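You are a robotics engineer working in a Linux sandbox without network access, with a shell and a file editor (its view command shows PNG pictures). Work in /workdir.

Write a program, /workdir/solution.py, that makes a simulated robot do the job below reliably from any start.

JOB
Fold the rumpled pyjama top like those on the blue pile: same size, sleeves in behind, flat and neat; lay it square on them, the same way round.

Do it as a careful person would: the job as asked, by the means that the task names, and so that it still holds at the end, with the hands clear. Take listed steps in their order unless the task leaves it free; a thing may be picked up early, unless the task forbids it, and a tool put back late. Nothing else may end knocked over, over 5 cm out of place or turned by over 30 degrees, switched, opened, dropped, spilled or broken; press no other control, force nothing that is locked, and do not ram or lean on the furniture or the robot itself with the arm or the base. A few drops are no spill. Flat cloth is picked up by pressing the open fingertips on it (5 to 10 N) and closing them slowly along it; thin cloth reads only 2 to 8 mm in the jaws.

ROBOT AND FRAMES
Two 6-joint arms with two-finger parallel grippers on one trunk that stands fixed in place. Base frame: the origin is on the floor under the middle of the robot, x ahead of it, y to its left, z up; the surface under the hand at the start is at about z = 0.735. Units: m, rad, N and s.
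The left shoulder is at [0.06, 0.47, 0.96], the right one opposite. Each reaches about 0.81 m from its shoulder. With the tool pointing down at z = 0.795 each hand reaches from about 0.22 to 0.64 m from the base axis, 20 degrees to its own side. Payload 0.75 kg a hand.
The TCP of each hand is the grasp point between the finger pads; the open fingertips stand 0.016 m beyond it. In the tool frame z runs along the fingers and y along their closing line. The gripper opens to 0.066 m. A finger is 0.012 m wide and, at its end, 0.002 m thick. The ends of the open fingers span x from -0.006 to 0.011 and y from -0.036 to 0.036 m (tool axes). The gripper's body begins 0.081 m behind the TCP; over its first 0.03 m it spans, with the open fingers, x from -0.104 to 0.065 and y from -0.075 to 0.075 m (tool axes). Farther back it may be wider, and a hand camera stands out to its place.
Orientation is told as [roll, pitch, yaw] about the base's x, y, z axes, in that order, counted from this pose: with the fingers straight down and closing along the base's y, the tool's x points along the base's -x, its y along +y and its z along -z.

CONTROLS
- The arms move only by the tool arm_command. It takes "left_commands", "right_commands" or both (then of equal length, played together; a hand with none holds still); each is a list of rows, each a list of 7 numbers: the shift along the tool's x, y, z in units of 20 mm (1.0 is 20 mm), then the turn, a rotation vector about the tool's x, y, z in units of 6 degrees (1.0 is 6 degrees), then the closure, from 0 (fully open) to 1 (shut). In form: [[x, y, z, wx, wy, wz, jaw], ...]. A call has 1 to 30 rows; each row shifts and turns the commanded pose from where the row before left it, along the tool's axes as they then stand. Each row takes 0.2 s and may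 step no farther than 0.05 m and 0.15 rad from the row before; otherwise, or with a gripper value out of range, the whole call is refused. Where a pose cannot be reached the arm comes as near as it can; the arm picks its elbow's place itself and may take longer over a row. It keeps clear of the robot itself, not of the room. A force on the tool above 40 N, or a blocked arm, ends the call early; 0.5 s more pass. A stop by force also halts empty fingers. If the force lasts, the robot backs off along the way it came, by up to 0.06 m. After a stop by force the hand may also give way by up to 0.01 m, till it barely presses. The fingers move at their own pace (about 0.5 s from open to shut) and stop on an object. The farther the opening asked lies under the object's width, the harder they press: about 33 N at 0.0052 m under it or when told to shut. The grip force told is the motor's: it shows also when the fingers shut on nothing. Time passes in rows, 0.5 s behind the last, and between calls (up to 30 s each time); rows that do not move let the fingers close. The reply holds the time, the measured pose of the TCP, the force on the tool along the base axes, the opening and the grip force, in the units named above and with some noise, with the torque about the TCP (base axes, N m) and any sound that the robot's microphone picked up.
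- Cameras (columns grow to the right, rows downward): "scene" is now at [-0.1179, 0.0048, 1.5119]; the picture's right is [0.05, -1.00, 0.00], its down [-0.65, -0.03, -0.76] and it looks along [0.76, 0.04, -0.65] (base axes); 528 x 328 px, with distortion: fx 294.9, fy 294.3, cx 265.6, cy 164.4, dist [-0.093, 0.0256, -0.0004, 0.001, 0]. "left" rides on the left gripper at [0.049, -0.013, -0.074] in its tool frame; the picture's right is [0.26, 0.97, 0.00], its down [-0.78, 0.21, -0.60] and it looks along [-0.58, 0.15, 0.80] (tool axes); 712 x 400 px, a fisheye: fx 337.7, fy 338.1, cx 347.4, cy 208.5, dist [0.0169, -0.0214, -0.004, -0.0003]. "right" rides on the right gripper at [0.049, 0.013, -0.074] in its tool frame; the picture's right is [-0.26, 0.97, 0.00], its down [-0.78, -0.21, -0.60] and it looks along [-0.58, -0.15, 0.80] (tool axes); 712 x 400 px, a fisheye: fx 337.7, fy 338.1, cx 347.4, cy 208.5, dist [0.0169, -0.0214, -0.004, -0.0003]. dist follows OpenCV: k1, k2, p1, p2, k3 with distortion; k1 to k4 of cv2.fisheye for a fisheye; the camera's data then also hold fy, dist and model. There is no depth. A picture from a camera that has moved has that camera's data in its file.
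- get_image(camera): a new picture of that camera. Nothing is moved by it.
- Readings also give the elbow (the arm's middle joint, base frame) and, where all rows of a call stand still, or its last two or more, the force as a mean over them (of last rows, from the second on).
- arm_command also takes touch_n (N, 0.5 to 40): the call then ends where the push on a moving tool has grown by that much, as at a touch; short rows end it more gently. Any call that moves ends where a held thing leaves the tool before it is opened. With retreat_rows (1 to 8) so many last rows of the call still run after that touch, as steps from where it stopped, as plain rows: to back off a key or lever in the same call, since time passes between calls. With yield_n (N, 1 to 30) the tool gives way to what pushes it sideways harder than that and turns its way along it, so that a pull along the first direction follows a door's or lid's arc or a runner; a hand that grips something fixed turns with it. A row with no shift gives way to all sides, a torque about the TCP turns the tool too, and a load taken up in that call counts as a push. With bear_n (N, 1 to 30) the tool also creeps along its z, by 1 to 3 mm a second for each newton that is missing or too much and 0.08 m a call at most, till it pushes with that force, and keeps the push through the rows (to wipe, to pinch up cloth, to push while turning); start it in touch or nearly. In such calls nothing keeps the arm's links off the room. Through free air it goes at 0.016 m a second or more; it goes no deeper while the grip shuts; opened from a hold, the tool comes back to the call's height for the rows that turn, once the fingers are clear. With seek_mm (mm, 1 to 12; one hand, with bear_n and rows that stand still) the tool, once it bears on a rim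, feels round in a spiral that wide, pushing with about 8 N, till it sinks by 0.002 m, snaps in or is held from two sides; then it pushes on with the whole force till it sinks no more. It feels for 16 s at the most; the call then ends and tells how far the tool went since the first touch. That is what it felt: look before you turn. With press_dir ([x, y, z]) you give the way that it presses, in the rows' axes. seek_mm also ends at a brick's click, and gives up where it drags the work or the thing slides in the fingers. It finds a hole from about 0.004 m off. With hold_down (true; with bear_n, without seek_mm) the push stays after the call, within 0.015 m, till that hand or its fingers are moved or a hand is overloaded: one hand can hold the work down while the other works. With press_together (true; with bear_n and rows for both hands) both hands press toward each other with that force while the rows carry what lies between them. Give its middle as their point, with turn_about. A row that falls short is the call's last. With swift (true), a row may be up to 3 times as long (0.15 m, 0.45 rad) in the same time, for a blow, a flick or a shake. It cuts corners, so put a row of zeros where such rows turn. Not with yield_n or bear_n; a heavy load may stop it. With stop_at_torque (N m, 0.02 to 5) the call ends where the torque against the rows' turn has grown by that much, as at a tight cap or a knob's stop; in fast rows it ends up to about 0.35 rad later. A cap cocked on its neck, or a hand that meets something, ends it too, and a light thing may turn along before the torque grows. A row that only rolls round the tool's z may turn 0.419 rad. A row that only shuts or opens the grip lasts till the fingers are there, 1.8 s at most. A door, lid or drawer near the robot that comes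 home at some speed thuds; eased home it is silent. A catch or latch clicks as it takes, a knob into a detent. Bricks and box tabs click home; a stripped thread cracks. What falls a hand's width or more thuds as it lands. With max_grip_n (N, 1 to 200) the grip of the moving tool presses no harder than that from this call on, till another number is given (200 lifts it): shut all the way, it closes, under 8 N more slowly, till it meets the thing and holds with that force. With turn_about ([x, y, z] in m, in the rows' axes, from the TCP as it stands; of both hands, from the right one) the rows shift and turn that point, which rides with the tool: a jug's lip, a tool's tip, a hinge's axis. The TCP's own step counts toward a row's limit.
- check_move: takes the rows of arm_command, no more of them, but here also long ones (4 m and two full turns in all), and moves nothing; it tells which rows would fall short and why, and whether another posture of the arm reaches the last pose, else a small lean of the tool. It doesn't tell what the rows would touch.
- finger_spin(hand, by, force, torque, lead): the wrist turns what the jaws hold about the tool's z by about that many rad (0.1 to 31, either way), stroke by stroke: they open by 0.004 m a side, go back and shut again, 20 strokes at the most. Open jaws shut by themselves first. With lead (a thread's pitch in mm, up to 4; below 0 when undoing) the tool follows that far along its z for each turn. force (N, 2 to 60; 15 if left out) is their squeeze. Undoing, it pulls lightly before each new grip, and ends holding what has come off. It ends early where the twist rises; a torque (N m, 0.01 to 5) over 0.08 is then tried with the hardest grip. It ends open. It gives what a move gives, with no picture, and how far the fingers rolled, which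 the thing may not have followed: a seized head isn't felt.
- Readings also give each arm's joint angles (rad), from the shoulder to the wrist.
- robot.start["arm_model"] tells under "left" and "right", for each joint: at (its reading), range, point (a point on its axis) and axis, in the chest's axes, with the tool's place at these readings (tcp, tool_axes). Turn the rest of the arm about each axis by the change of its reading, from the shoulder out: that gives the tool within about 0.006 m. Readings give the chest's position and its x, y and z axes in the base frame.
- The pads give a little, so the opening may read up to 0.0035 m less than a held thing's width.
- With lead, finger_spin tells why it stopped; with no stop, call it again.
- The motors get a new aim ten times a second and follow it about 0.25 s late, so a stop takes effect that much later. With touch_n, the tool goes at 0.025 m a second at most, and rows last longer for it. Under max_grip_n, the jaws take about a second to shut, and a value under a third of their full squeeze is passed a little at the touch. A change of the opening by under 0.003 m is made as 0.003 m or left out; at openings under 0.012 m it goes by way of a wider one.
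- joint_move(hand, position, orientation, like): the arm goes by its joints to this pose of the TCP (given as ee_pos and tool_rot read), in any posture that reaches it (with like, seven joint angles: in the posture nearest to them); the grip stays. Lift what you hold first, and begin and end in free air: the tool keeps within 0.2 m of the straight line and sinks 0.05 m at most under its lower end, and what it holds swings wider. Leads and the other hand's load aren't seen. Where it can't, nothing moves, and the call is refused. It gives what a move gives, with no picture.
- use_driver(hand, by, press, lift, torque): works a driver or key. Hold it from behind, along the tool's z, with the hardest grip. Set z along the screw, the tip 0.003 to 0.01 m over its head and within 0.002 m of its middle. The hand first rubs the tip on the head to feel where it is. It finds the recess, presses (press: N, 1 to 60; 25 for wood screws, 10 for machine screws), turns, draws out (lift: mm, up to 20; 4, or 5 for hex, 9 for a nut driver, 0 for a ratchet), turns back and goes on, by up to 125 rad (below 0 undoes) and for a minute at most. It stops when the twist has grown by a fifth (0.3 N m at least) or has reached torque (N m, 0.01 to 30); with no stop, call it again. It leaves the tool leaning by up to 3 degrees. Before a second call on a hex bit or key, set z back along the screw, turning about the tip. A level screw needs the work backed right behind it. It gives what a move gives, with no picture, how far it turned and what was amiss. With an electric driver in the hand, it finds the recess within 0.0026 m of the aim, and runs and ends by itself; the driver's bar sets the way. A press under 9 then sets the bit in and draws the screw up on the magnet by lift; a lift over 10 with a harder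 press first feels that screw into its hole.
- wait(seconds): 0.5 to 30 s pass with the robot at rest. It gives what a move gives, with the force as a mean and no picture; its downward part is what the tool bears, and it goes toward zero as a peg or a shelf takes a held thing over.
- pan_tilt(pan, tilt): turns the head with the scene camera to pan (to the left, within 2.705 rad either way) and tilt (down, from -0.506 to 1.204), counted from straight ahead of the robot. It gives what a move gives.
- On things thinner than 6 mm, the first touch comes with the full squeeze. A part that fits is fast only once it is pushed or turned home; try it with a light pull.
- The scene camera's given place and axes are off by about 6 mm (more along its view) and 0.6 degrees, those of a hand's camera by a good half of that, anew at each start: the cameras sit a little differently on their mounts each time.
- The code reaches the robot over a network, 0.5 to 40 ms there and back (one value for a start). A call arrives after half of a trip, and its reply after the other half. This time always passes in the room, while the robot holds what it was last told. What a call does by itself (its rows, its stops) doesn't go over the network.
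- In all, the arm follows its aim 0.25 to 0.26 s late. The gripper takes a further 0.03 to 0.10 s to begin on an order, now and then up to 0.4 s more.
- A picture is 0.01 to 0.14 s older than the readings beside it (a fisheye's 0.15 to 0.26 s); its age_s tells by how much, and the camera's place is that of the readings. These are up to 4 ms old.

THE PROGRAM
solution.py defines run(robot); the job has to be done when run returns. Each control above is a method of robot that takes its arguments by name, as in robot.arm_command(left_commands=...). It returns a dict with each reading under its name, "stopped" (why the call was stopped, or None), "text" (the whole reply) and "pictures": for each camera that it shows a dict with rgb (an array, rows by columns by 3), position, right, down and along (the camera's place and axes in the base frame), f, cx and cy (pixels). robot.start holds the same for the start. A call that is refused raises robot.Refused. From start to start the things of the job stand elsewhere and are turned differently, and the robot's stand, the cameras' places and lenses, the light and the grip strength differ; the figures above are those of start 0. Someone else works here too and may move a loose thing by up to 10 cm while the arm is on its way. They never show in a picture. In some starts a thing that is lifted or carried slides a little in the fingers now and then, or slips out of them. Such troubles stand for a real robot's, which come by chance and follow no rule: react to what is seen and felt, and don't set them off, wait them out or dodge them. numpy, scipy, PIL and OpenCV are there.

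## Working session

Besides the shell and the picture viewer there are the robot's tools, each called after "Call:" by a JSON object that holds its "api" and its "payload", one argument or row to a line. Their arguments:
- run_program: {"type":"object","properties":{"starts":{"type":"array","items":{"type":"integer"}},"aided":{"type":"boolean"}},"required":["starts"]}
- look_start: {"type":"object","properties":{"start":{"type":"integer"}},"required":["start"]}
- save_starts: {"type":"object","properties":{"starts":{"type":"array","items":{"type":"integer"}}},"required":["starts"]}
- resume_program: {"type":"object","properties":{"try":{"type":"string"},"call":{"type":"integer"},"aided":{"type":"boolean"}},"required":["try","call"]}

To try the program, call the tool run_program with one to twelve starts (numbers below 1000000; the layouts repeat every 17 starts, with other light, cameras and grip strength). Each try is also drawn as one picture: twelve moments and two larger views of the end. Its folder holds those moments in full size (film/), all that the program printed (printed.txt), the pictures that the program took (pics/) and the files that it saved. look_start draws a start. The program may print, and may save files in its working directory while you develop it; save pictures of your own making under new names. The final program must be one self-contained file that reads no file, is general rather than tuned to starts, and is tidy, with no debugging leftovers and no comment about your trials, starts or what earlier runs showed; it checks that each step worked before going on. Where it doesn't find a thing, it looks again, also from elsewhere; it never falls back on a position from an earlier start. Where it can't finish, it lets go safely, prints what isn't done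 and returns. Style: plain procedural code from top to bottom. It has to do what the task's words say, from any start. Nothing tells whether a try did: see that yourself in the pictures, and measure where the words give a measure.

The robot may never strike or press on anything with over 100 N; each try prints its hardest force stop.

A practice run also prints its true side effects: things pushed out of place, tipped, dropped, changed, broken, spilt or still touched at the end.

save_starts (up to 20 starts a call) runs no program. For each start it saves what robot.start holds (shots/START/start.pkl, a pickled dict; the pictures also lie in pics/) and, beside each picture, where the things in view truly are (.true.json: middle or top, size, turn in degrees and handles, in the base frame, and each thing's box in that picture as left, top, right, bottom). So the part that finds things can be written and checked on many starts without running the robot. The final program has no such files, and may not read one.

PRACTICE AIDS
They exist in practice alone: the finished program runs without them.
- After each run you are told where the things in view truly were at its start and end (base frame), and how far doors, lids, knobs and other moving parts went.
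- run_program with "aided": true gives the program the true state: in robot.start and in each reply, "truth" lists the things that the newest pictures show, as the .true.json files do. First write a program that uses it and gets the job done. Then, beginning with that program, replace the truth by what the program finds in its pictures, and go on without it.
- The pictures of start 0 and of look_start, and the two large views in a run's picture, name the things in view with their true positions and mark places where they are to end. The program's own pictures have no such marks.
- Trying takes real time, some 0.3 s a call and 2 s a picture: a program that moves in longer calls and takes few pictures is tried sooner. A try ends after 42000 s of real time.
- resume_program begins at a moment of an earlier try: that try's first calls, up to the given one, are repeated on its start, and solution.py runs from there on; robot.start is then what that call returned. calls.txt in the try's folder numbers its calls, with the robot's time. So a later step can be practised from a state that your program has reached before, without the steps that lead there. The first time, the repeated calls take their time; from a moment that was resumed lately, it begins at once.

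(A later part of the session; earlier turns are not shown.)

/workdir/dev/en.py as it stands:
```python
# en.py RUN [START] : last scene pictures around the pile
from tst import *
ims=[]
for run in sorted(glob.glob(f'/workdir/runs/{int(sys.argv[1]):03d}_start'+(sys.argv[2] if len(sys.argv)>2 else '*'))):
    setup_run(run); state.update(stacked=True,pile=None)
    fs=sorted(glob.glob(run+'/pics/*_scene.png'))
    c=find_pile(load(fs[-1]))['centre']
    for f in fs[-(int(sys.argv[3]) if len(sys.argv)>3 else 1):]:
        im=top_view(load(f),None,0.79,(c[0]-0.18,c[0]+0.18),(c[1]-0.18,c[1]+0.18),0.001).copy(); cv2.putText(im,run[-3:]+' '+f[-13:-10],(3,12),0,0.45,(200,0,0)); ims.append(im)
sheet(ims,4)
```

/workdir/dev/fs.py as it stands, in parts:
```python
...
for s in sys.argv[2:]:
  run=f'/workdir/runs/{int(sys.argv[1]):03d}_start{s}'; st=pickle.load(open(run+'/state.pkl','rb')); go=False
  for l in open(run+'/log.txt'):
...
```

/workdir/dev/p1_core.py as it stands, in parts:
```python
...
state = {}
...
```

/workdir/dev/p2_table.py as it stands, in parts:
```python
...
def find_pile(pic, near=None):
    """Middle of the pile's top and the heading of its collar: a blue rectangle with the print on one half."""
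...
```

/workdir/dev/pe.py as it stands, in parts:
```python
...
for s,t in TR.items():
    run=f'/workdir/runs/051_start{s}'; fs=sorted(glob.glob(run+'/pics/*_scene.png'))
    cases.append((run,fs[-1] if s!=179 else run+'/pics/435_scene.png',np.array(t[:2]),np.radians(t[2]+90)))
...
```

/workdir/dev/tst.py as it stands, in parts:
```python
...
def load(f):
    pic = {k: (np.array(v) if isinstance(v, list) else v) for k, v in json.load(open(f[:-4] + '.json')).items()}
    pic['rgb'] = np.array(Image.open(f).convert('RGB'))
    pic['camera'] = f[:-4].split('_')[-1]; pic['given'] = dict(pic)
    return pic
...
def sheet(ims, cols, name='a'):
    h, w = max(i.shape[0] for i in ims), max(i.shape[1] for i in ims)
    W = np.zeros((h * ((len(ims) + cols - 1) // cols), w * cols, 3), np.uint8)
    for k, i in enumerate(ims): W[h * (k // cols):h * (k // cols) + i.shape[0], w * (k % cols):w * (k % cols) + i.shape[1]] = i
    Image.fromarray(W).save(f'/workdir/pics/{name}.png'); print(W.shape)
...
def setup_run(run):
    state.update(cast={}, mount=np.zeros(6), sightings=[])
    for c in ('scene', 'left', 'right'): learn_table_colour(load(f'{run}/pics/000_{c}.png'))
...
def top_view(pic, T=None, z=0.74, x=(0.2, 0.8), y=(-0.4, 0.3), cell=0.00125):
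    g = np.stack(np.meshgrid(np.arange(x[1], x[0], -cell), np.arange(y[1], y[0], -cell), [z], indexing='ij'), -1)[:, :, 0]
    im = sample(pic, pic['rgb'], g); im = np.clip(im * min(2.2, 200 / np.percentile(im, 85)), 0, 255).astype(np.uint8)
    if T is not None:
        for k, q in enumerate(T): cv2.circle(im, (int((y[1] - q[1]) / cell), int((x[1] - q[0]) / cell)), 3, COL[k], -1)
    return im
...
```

Call:
{"api": "run_program", "payload": {
  "starts": [184,185,186,187,188,189,190,191,192,193,194,195]
}}

```text
start 184: the program ran to its end; ended at 242 s after 135 calls; force stops 0; side effects: none; picture: runs/052_start184/film.png
truly, at the start (base frame, m): rumpled pyjama top middle [0.478, -0.007, 0.757], its own corners (two of the hem, then the upper outer ends) [[0.424, -0.021, 0.738], [0.483, -0.002, 0.737], [0.5, -0.074, 0.736], [0.454, 0.114, 0.737]], the middle of its top edge [0.529, 0.02, 0.737], 22% lying open; folded pyjama top middle [0.562, 0.396, 0.766], turned -83.0 degrees; slatted drainer middle [0.32, -0.355, 0.744], turned 0.0 degrees; folded pyjama top middle [0.574, 0.405, 0.745], turned -86.0 degrees
truly, at the end (base frame, m): rumpled pyjama top middle [0.55, 0.383, 0.789], its own corners (two of the hem, then the upper outer ends) [[0.632, 0.44, 0.787], [0.651, 0.362, 0.786], [0.559, 0.43, 0.781], [0.589, 0.334, 0.795]], the middle of its top edge [0.652, 0.416, 0.781], 26% lying open; pink soap middle [0.32, -0.47, 0.747], turned 0.0 degrees; soap dish middle [0.32, -0.595, 0.75], turned 0.0 degrees; slatted drainer middle [0.32, -0.355, 0.744], turned 0.0 degrees; soap lid middle [0.32, -0.72, 0.759], turned 0.0 degrees; folded pyjama top middle [0.554, 0.369, 0.766], turned -80.0 degrees; folded pyjama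 top middle [0.565, 0.381, 0.745], turned -83.0 degrees

start 185: the program ran to its end; ended at 1202 s after 827 calls; force stops 0; side effects: none; picture: runs/052_start185/film.png
truly, at the start (base frame, m): rumpled pyjama top middle [0.45, -0.022, 0.757], its own corners (two of the hem, then the upper outer ends) [[0.395, -0.034, 0.738], [0.455, -0.017, 0.737], [0.468, -0.09, 0.736], [0.431, 0.1, 0.737]], the middle of its top edge [0.502, 0.002, 0.737], 22% lying open; slatted drainer middle [0.32, -0.355, 0.744], turned 0.0 degrees; folded pyjama top middle [0.577, 0.291, 0.766], turned -109.0 degrees; folded pyjama top middle [0.586, 0.294, 0.745], turned -112.0 degrees; pink soap middle [0.32, -0.47, 0.747], turned 0.0 degrees
truly, at the end (base frame, m): rumpled pyjama top middle [0.562, 0.292, 0.791], its own corners (two of the hem, then the upper outer ends) [[0.669, 0.3, 0.783], [0.62, 0.255, 0.786], [0.598, 0.33, 0.786], [0.561, 0.229, 0.796]], the middle of its top edge [0.659, 0.245, 0.782], 25% lying open; pink soap middle [0.32, -0.47, 0.747], turned 0.0 degrees; soap dish middle [0.32, -0.595, 0.75], turned 0.0 degrees; slatted drainer middle [0.32, -0.355, 0.744], turned 0.0 degrees; soap lid middle [0.32, -0.72, 0.759], turned 0.0 degrees

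start 186: the program ran to its end; ended at 240 s after 137 calls; force stops 0; side effects: none; picture: runs/052_start186/film.png
truly, at the start (base frame, m): rumpled pyjama top middle [0.453, 0.066, 0.757], its own corners (two of the hem, then the upper outer ends) [[0.397, 0.063, 0.738], [0.459, 0.07, 0.737], [0.46, -0.004, 0.736], [0.454, 0.189, 0.737]], the middle of its top edge [0.508, 0.082, 0.737], 22% lying open; slatted drainer middle [0.32, -0.355, 0.744], turned 0.0 degrees; folded pyjama top middle [0.537, 0.362, 0.766], turned -104.0 degrees; folded pyjama top middle [0.546, 0.362, 0.745], turned -106.0 degrees; pink soap middle [0.32, -0.47, 0.747], turned 0.0 degrees
truly, at the end (base frame, m): rumpled pyjama top middle [0.517, 0.372, 0.789], its own corners (two of the hem, then the upper outer ends) [[0.629, 0.389, 0.786], [0.601, 0.325, 0.79], [0.54, 0.395, 0.781], [0.517, 0.317, 0.794]], the middle of its top edge [0.617, 0.331, 0.794], 27% lying open; pink soap middle [0.32, -0.47, 0.747], turned 0.0 degrees; soap dish middle [0.32, -0.595, 0.75], turned 0.0 degrees; slatted drainer middle [0.32, -0.355, 0.744], turned 0.0 degrees; soap lid middle [0.32, -0.72, 0.759], turned 0.0 degrees; folded pyjama top middle [0.534, 0.365, 0.766], turned -107.0 degrees; folded pyjama top middle [0.543, 0.366, 0.745], turned -110.0 degrees

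start 187: the program ran to its end; ended at 238 s after 139 calls; force stops 0; side effects: none; picture: runs/052_start187/film.png
truly, at the start (base frame, m): rumpled pyjama top middle [0.494, 0.036, 0.757], its own corners (two of the hem, then the upper outer ends) [[0.439, 0.031, 0.738], [0.5, 0.04, 0.737], [0.504, -0.034, 0.736], [0.492, 0.159, 0.737]], the middle of its top edge [0.549, 0.053, 0.737], 22% lying open; folded pyjama top middle [0.391, 0.321, 0.766], turned -93.0 degrees; folded pyjama top middle [0.401, 0.321, 0.745], turned -95.0 degrees; slatted drainer middle [0.32, -0.355, 0.744], turned 0.0 degrees
truly, at the end (base frame, m): rumpled pyjama top middle [0.367, 0.326, 0.79], its own corners (two of the hem, then the upper outer ends) [[0.46, 0.345, 0.783], [0.464, 0.288, 0.789], [0.381, 0.385, 0.787], [0.391, 0.261, 0.791]], the middle of its top edge [0.468, 0.306, 0.79], 25% lying open; pink soap middle [0.32, -0.47, 0.747], turned 0.0 degrees; soap dish middle [0.32, -0.595, 0.75], turned 0.0 degrees; slatted drainer middle [0.32, -0.355, 0.744], turned 0.0 degrees; folded pyjama top middle [0.389, 0.322, 0.766], turned -97.0 degrees; soap lid middle [0.32, -0.72, 0.759], turned 0.0 degrees; folded pyjama top middle [0.398, 0.319, 0.745], turned -99.0 degrees

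start 188: the program ran to its end; ended at 248 s after 144 calls; force stops 0; side effects: none; picture: runs/052_start188/film.png
truly, at the start (base frame, m): rumpled pyjama top middle [0.464, 0.088, 0.757], its own corners (two of the hem, then the upper outer ends) [[0.418, 0.057, 0.738], [0.467, 0.095, 0.737], [0.507, 0.033, 0.736], [0.402, 0.195, 0.737]], the middle of its top edge [0.504, 0.13, 0.737], 22% lying open; folded pyjama top middle [0.54, 0.405, 0.766], turned -94.0 degrees; folded pyjama top middle [0.55, 0.404, 0.745], turned -97.0 degrees; slatted drainer middle [0.32, -0.355, 0.744], turned 0.0 degrees
truly, at the end (base frame, m): rumpled pyjama top middle [0.523, 0.413, 0.79], its own corners (two of the hem, then the upper outer ends) [[0.63, 0.43, 0.792], [0.601, 0.383, 0.785], [0.555, 0.431, 0.781], [0.542, 0.354, 0.791]], the middle of its top edge [0.633, 0.4, 0.779], 26% lying open; pink soap middle [0.32, -0.47, 0.747], turned 0.0 degrees; soap dish middle [0.32, -0.595, 0.75], turned 0.0 degrees; slatted drainer middle [0.32, -0.355, 0.744], turned 0.0 degrees; soap lid middle [0.32, -0.72, 0.759], turned 0.0 degrees; folded pyjama top middle [0.544, 0.413, 0.766], turned -98.0 degrees; folded pyjama top middle [0.554, 0.41, 0.745], turned -100.0 degrees

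start 189: the program ran to its end; ended at 250 s after 144 calls; force stops 0; side effects: none; picture: runs/052_start189/film.png
truly, at the start (base frame, m): rumpled pyjama top middle [0.485, 0.059, 0.757], its own corners (two of the hem, then the upper outer ends) [[0.438, 0.03, 0.738], [0.488, 0.065, 0.737], [0.525, 0.002, 0.736], [0.427, 0.168, 0.737]], the middle of its top edge [0.526, 0.1, 0.737], 22% lying open; slatted drainer middle [0.32, -0.355, 0.744], turned 0.0 degrees
truly, at the end (base frame, m): rumpled pyjama top middle [0.423, 0.444, 0.789], its own corners (two of the hem, then the upper outer ends) [[0.52, 0.434, 0.785], [0.476, 0.353, 0.786], [0.445, 0.485, 0.783], [0.421, 0.4, 0.79]], the middle of its top edge [0.497, 0.372, 0.785], 27% lying open; pink soap middle [0.32, -0.47, 0.747], turned 0.0 degrees; soap dish middle [0.32, -0.595, 0.75], turned 0.0 degrees; slatted drainer middle [0.32, -0.355, 0.744], turned 0.0 degrees; folded pyjama top middle [0.437, 0.443, 0.766], turned -123.0 degrees; folded pyjama top middle [0.445, 0.445, 0.745], turned -126.0 degrees; soap lid middle [0.32, -0.72, 0.759], turned 0.0 degrees

start 190: the program ran to its end; ended at 252 s after 147 calls; force stops 0; side effects: none; picture: runs/052_start190/film.png
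truly, at the start (base frame, m): rumpled pyjama top middle [0.435, 0.043, 0.757], its own corners (two of the hem, then the upper outer ends) [[0.379, 0.04, 0.738], [0.441, 0.047, 0.737], [0.442, -0.027, 0.736], [0.436, 0.166, 0.737]], the middle of its top edge [0.49, 0.059, 0.737], 22% lying open; slatted drainer middle [0.32, -0.355, 0.744], turned 0.0 degrees; folded pyjama top middle [0.432, 0.344, 0.766], turned -86.0 degrees; folded pyjama top middle [0.444, 0.35, 0.745], turned -89.0 degrees; pink soap middle [0.32, -0.47, 0.747], turned 0.0 degrees
truly, at the end (base frame, m): rumpled pyjama top middle [0.416, 0.339, 0.789], its own corners (two of the hem, then the upper outer ends) [[0.484, 0.404, 0.782], [0.523, 0.315, 0.782], [0.389, 0.36, 0.786], [0.455, 0.304, 0.796]], the middle of its top edge [0.518, 0.356, 0.778], 27% lying open; pink soap middle [0.32, -0.47, 0.747], turned 0.0 degrees; soap dish middle [0.32, -0.595, 0.75], turned 0.0 degrees; slatted drainer middle [0.32, -0.355, 0.744], turned 0.0 degrees; folded pyjama top middle [0.432, 0.348, 0.766], turned -79.0 degrees; soap lid middle [0.32, -0.72, 0.759], turned 0.0 degrees; folded pyjama top middle [0.442, 0.36, 0.745], turned -81.0 degrees

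start 191: the program ran to its end; ended at 242 s after 139 calls; force stops 0; side effects: none; picture: runs/052_start191/film.png
truly, at the start (base frame, m): rumpled pyjama top middle [0.501, 0.026, 0.757], its own corners (two of the hem, then the upper outer ends) [[0.445, 0.025, 0.738], [0.507, 0.03, 0.737], [0.506, -0.044, 0.736], [0.506, 0.149, 0.737]], the middle of its top edge [0.557, 0.04, 0.737], 22% lying open; folded pyjama top middle [0.461, 0.38, 0.766], turned -104.0 degrees; folded pyjama top middle [0.471, 0.38, 0.745], turned -107.0 degrees; slatted drainer middle [0.37, -0.305, 0.744], turned 0.0 degrees
truly, at the end (base frame, m): rumpled pyjama top middle [0.451, 0.381, 0.791], its own corners (two of the hem, then the upper outer ends) [[0.553, 0.403, 0.794], [0.53, 0.321, 0.789], [0.474, 0.409, 0.782], [0.468, 0.324, 0.799]], the middle of its top edge [0.549, 0.342, 0.783], 25% lying open; soap dish middle [0.37, -0.545, 0.75], turned 0.0 degrees; pink soap middle [0.37, -0.42, 0.747], turned 0.0 degrees; soap lid middle [0.37, -0.67, 0.759], turned 0.0 degrees; folded pyjama top middle [0.453, 0.375, 0.766], turned -107.0 degrees; slatted drainer middle [0.37, -0.305, 0.744], turned 0.0 degrees; folded pyjama top middle [0.462, 0.376, 0.745], turned -109.0 degrees

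start 192: the program ran to its end; ended at 299 s after 169 calls; force stops 1, the hardest at 40 N; side effects: none; picture: runs/052_start192/film.png
truly, at the start (base frame, m): rumpled pyjama top middle [0.477, 0.055, 0.757], its own corners (two of the hem, then the upper outer ends) [[0.44, 0.014, 0.738], [0.478, 0.062, 0.737], [0.531, 0.012, 0.736], [0.39, 0.143, 0.737]], the middle of its top edge [0.505, 0.106, 0.737], 22% lying open; folded pyjama top middle [0.475, 0.272, 0.766], turned -67.0 degrees; folded pyjama top middle [0.482, 0.28, 0.745], turned -70.0 degrees; slatted drainer middle [0.32, -0.355, 0.744], turned 0.0 degrees; pink soap middle [0.32, -0.47, 0.747], turned 0.0 degrees
truly, at the end (base frame, m): rumpled pyjama top middle [0.468, 0.238, 0.79], its own corners (two of the hem, then the upper outer ends) [[0.516, 0.295, 0.783], [0.576, 0.254, 0.786], [0.474, 0.279, 0.781], [0.509, 0.205, 0.791]], the middle of its top edge [0.552, 0.29, 0.783], 26% lying open; pink soap middle [0.32, -0.47, 0.747], turned 0.0 degrees; soap dish middle [0.32, -0.595, 0.75], turned 0.0 degrees; slatted drainer middle [0.32, -0.355, 0.744], turned 0.0 degrees; soap lid middle [0.32, -0.72, 0.759], turned 0.0 degrees; folded pyjama top middle [0.466, 0.238, 0.766], turned -65.0 degrees; folded pyjama top middle [0.473, 0.245, 0.745], turned -68.0 degrees

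start 193: the program ran to its end; ended at 743 s after 454 calls; force stops 0; side effects: none; picture: runs/052_start193/film.png
truly, at the start (base frame, m): rumpled pyjama top middle [0.449, 0.0, 0.757], its own corners (two of the hem, then the upper outer ends) [[0.399, -0.024, 0.738], [0.453, 0.006, 0.737], [0.483, -0.062, 0.736], [0.403, 0.114, 0.737]], the middle of its top edge [0.494, 0.036, 0.737], 22% lying open; slatted drainer middle [0.32, -0.355, 0.744], turned 0.0 degrees; pink soap middle [0.32, -0.47, 0.747], turned 0.0 degrees; folded pyjama top middle [0.535, 0.391, 0.766], turned -96.0 degrees
truly, at the end (base frame, m): rumpled pyjama top middle [0.506, 0.384, 0.79], its own corners (two of the hem, then the upper outer ends) [[0.594, 0.419, 0.786], [0.582, 0.341, 0.785], [0.522, 0.454, 0.785], [0.526, 0.332, 0.795]], the middle of its top edge [0.607, 0.348, 0.783], 26% lying open; pink soap middle [0.32, -0.47, 0.747], turned 0.0 degrees; soap dish middle [0.32, -0.595, 0.75], turned 0.0 degrees; slatted drainer middle [0.32, -0.355, 0.744], turned 0.0 degrees; soap lid middle [0.32, -0.72, 0.759], turned 0.0 degrees; folded pyjama top middle [0.528, 0.381, 0.766], turned -100.0 degrees; folded pyjama top middle [0.537, 0.378, 0.745], turned -103.0 degrees

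start 194: the program ran to its end; ended at 822 s after 526 calls; force stops 1, the hardest at 53 N; side effects: none; picture: runs/052_start194/film.png
truly, at the start (base frame, m): rumpled pyjama top middle [0.516, 0.121, 0.757], its own corners (two of the hem, then the upper outer ends) [[0.462, 0.107, 0.738], [0.521, 0.126, 0.737], [0.537, 0.054, 0.736], [0.494, 0.242, 0.737]], the middle of its top edge [0.567, 0.147, 0.737], 22% lying open; slatted drainer middle [0.37, -0.305, 0.744], turned 0.0 degrees; pink soap middle [0.37, -0.42, 0.747], turned 0.0 degrees; folded pyjama top middle [0.552, 0.409, 0.766], turned -83.0 degrees; folded pyjama top middle [0.564, 0.418, 0.745], turned -86.0 degrees
truly, at the end (base frame, m): rumpled pyjama top middle [0.567, 0.402, 0.788], its own corners (two of the hem, then the upper outer ends) [[0.626, 0.463, 0.782], [0.674, 0.396, 0.788], [0.606, 0.439, 0.782], [0.609, 0.333, 0.797]], the middle of its top edge [0.669, 0.394, 0.791], 27% lying open; soap dish middle [0.37, -0.545, 0.75], turned 0.0 degrees; pink soap middle [0.37, -0.42, 0.747], turned 0.0 degrees; soap lid middle [0.37, -0.67, 0.759], turned 0.0 degrees; slatted drainer middle [0.37, -0.305, 0.744], turned 0.0 degrees; folded pyjama top middle [0.562, 0.414, 0.766], turned -83.0 degrees; folded pyjama top middle [0.573, 0.424, 0.745], turned -85.0 degrees

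start 195: the program ran to its end; ended at 339 s after 203 calls; force stops 0; side effects: none; picture: runs/052_start195/film.png
truly, at the start (base frame, m): rumpled pyjama top middle [0.477, 0.047, 0.757], its own corners (two of the hem, then the upper outer ends) [[0.439, 0.007, 0.738], [0.479, 0.054, 0.737], [0.531, 0.002, 0.736], [0.394, 0.137, 0.736]], the middle of its top edge [0.507, 0.097, 0.737], 22% lying open; slatted drainer middle [0.32, -0.355, 0.744], turned 0.0 degrees; folded pyjama top middle [0.456, 0.407, 0.766], turned -90.0 degrees; pink soap middle [0.32, -0.47, 0.747], turned 0.0 degrees; folded pyjama top middle [0.466, 0.41, 0.745], turned -92.0 degrees
truly, at the end (base frame, m): rumpled pyjama top middle [0.437, 0.416, 0.789], its own corners (two of the hem, then the upper outer ends) [[0.547, 0.463, 0.788], [0.527, 0.383, 0.79], [0.452, 0.465, 0.785], [0.453, 0.361, 0.791]], the middle of its top edge [0.546, 0.399, 0.783], 27% lying open; pink soap middle [0.32, -0.47, 0.747], turned 0.0 degrees; soap dish middle [0.32, -0.595, 0.75], turned 0.0 degrees; slatted drainer middle [0.32, -0.355, 0.744], turned 0.0 degrees; folded pyjama top middle [0.452, 0.411, 0.766], turned -88.0 degrees; soap lid middle [0.32, -0.72, 0.759], turned 0.0 degrees; folded pyjama top middle [0.461, 0.415, 0.745], turned -91.0 degrees
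```

```bash
cd /workdir/dev; for d in ../runs/052_*; do echo $d: $(cat $d/printed.txt); done; python3 en.py 52
```

```text
../runs/052_start184:
../runs/052_start185:
../runs/052_start186:
../runs/052_start187:
../runs/052_start188:
../runs/052_start189:
../runs/052_start190:
../runs/052_start191:
../runs/052_start192:
../runs/052_start193:
../runs/052_start194:
../runs/052_start195:
(1083, 1444, 3)
```

View /workdir/pics/a.png

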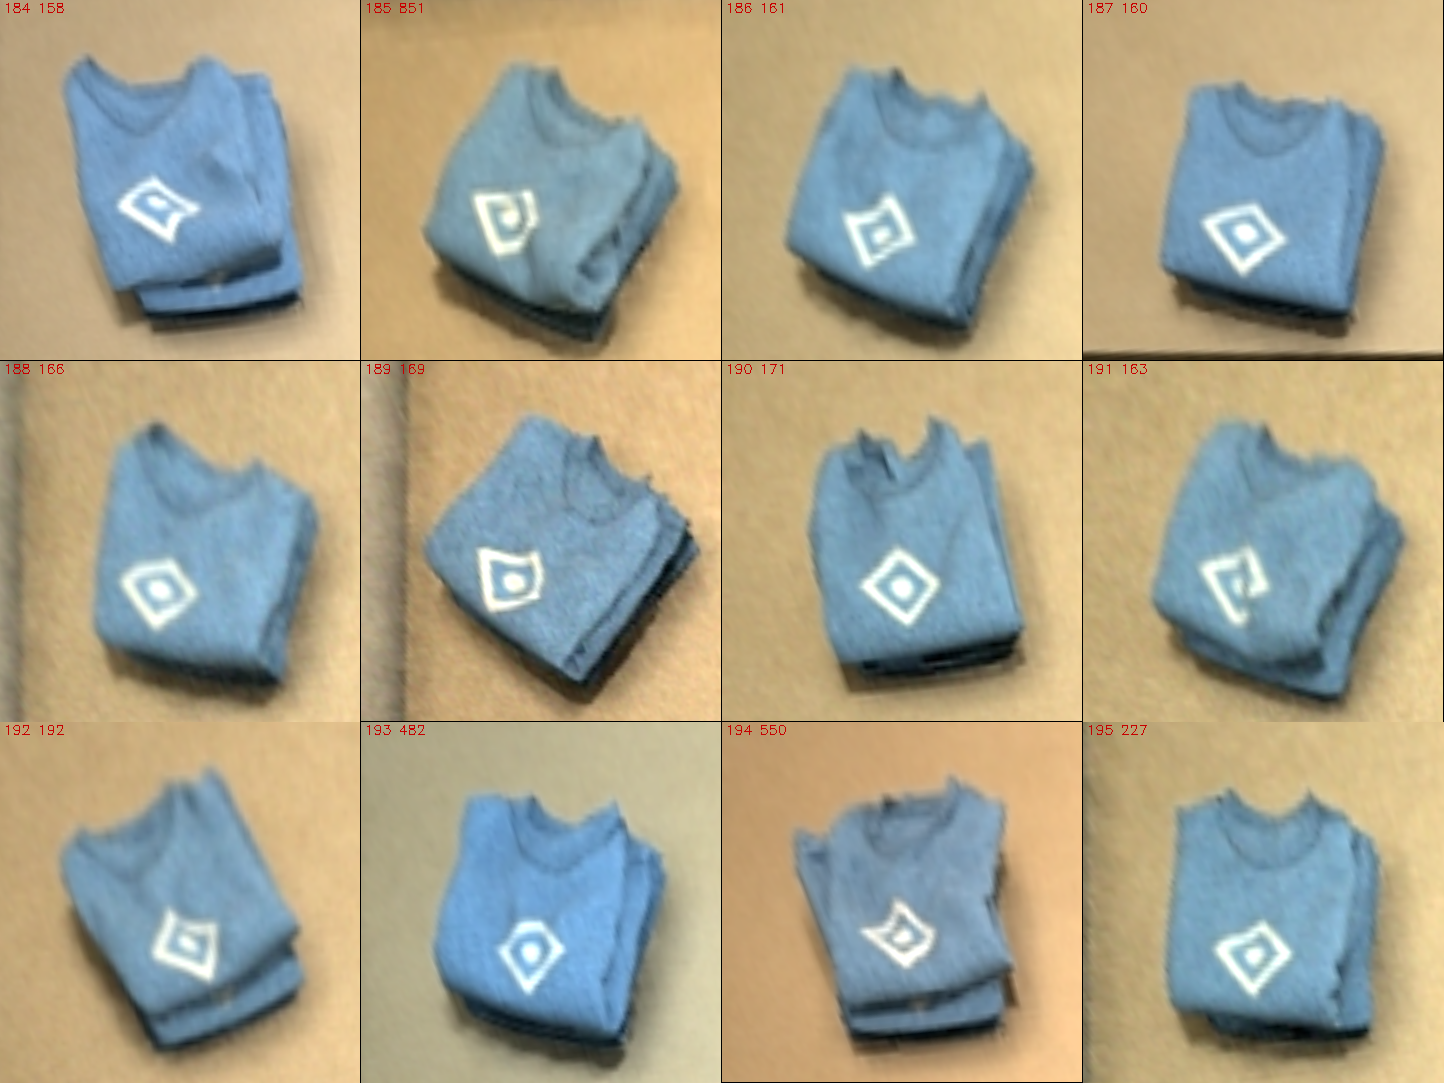

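```bash
cd /workdir/dev; cat > ba.py <<'EOF'
# ba.py RUN START... : pile before the return slide and after each slide
from tst import *
ims=[]
for s in sys.argv[2:]:
    run=f'/workdir/runs/{int(sys.argv[1]):03d}_start{s}'
    setup_run(run); state.update(stacked=True,pile=None)
    fs=sorted(glob.glob(run+'/pics/*_scene.png'))
    row=[]
    for f in fs[::-2][:4]:
        c=find_pile(load(f))['centre']
        im=top_view(load(f),None,0.79,(c[0]-0.18,c[0]+0.18),(c[1]-0.18,c[1]+0.18),0.001).copy(); cv2.putText(im,run[-3:]+' '+f[-13:-10]+f' {c.round(3)}',(3,12),0,0.45,(200,0,0)); row.insert(0,im)
        if c[1]<0.16: break
    ims+=row+[np.zeros_like(im)]*(4-len(row))
sheet(ims,4)
EOF
python3 ba.py 52 184 185 191 192 194; tail -12 ../runs/052_start184/calls.txt | cut -c1-150
```

```text
(1805, 1440, 3)
124 222.8 s arm_command
125 224.7 s arm_command
126 225.9 s arm_command
127 229.1 s arm_command
128 229.1 s get_image
129 229.3 s get_image
130 233.1 s arm_command
131 233.1 s get_image
132 238.5 s arm_command
133 239.8 s arm_command
134 242.2 s arm_command
135 242.2 s get_image
```

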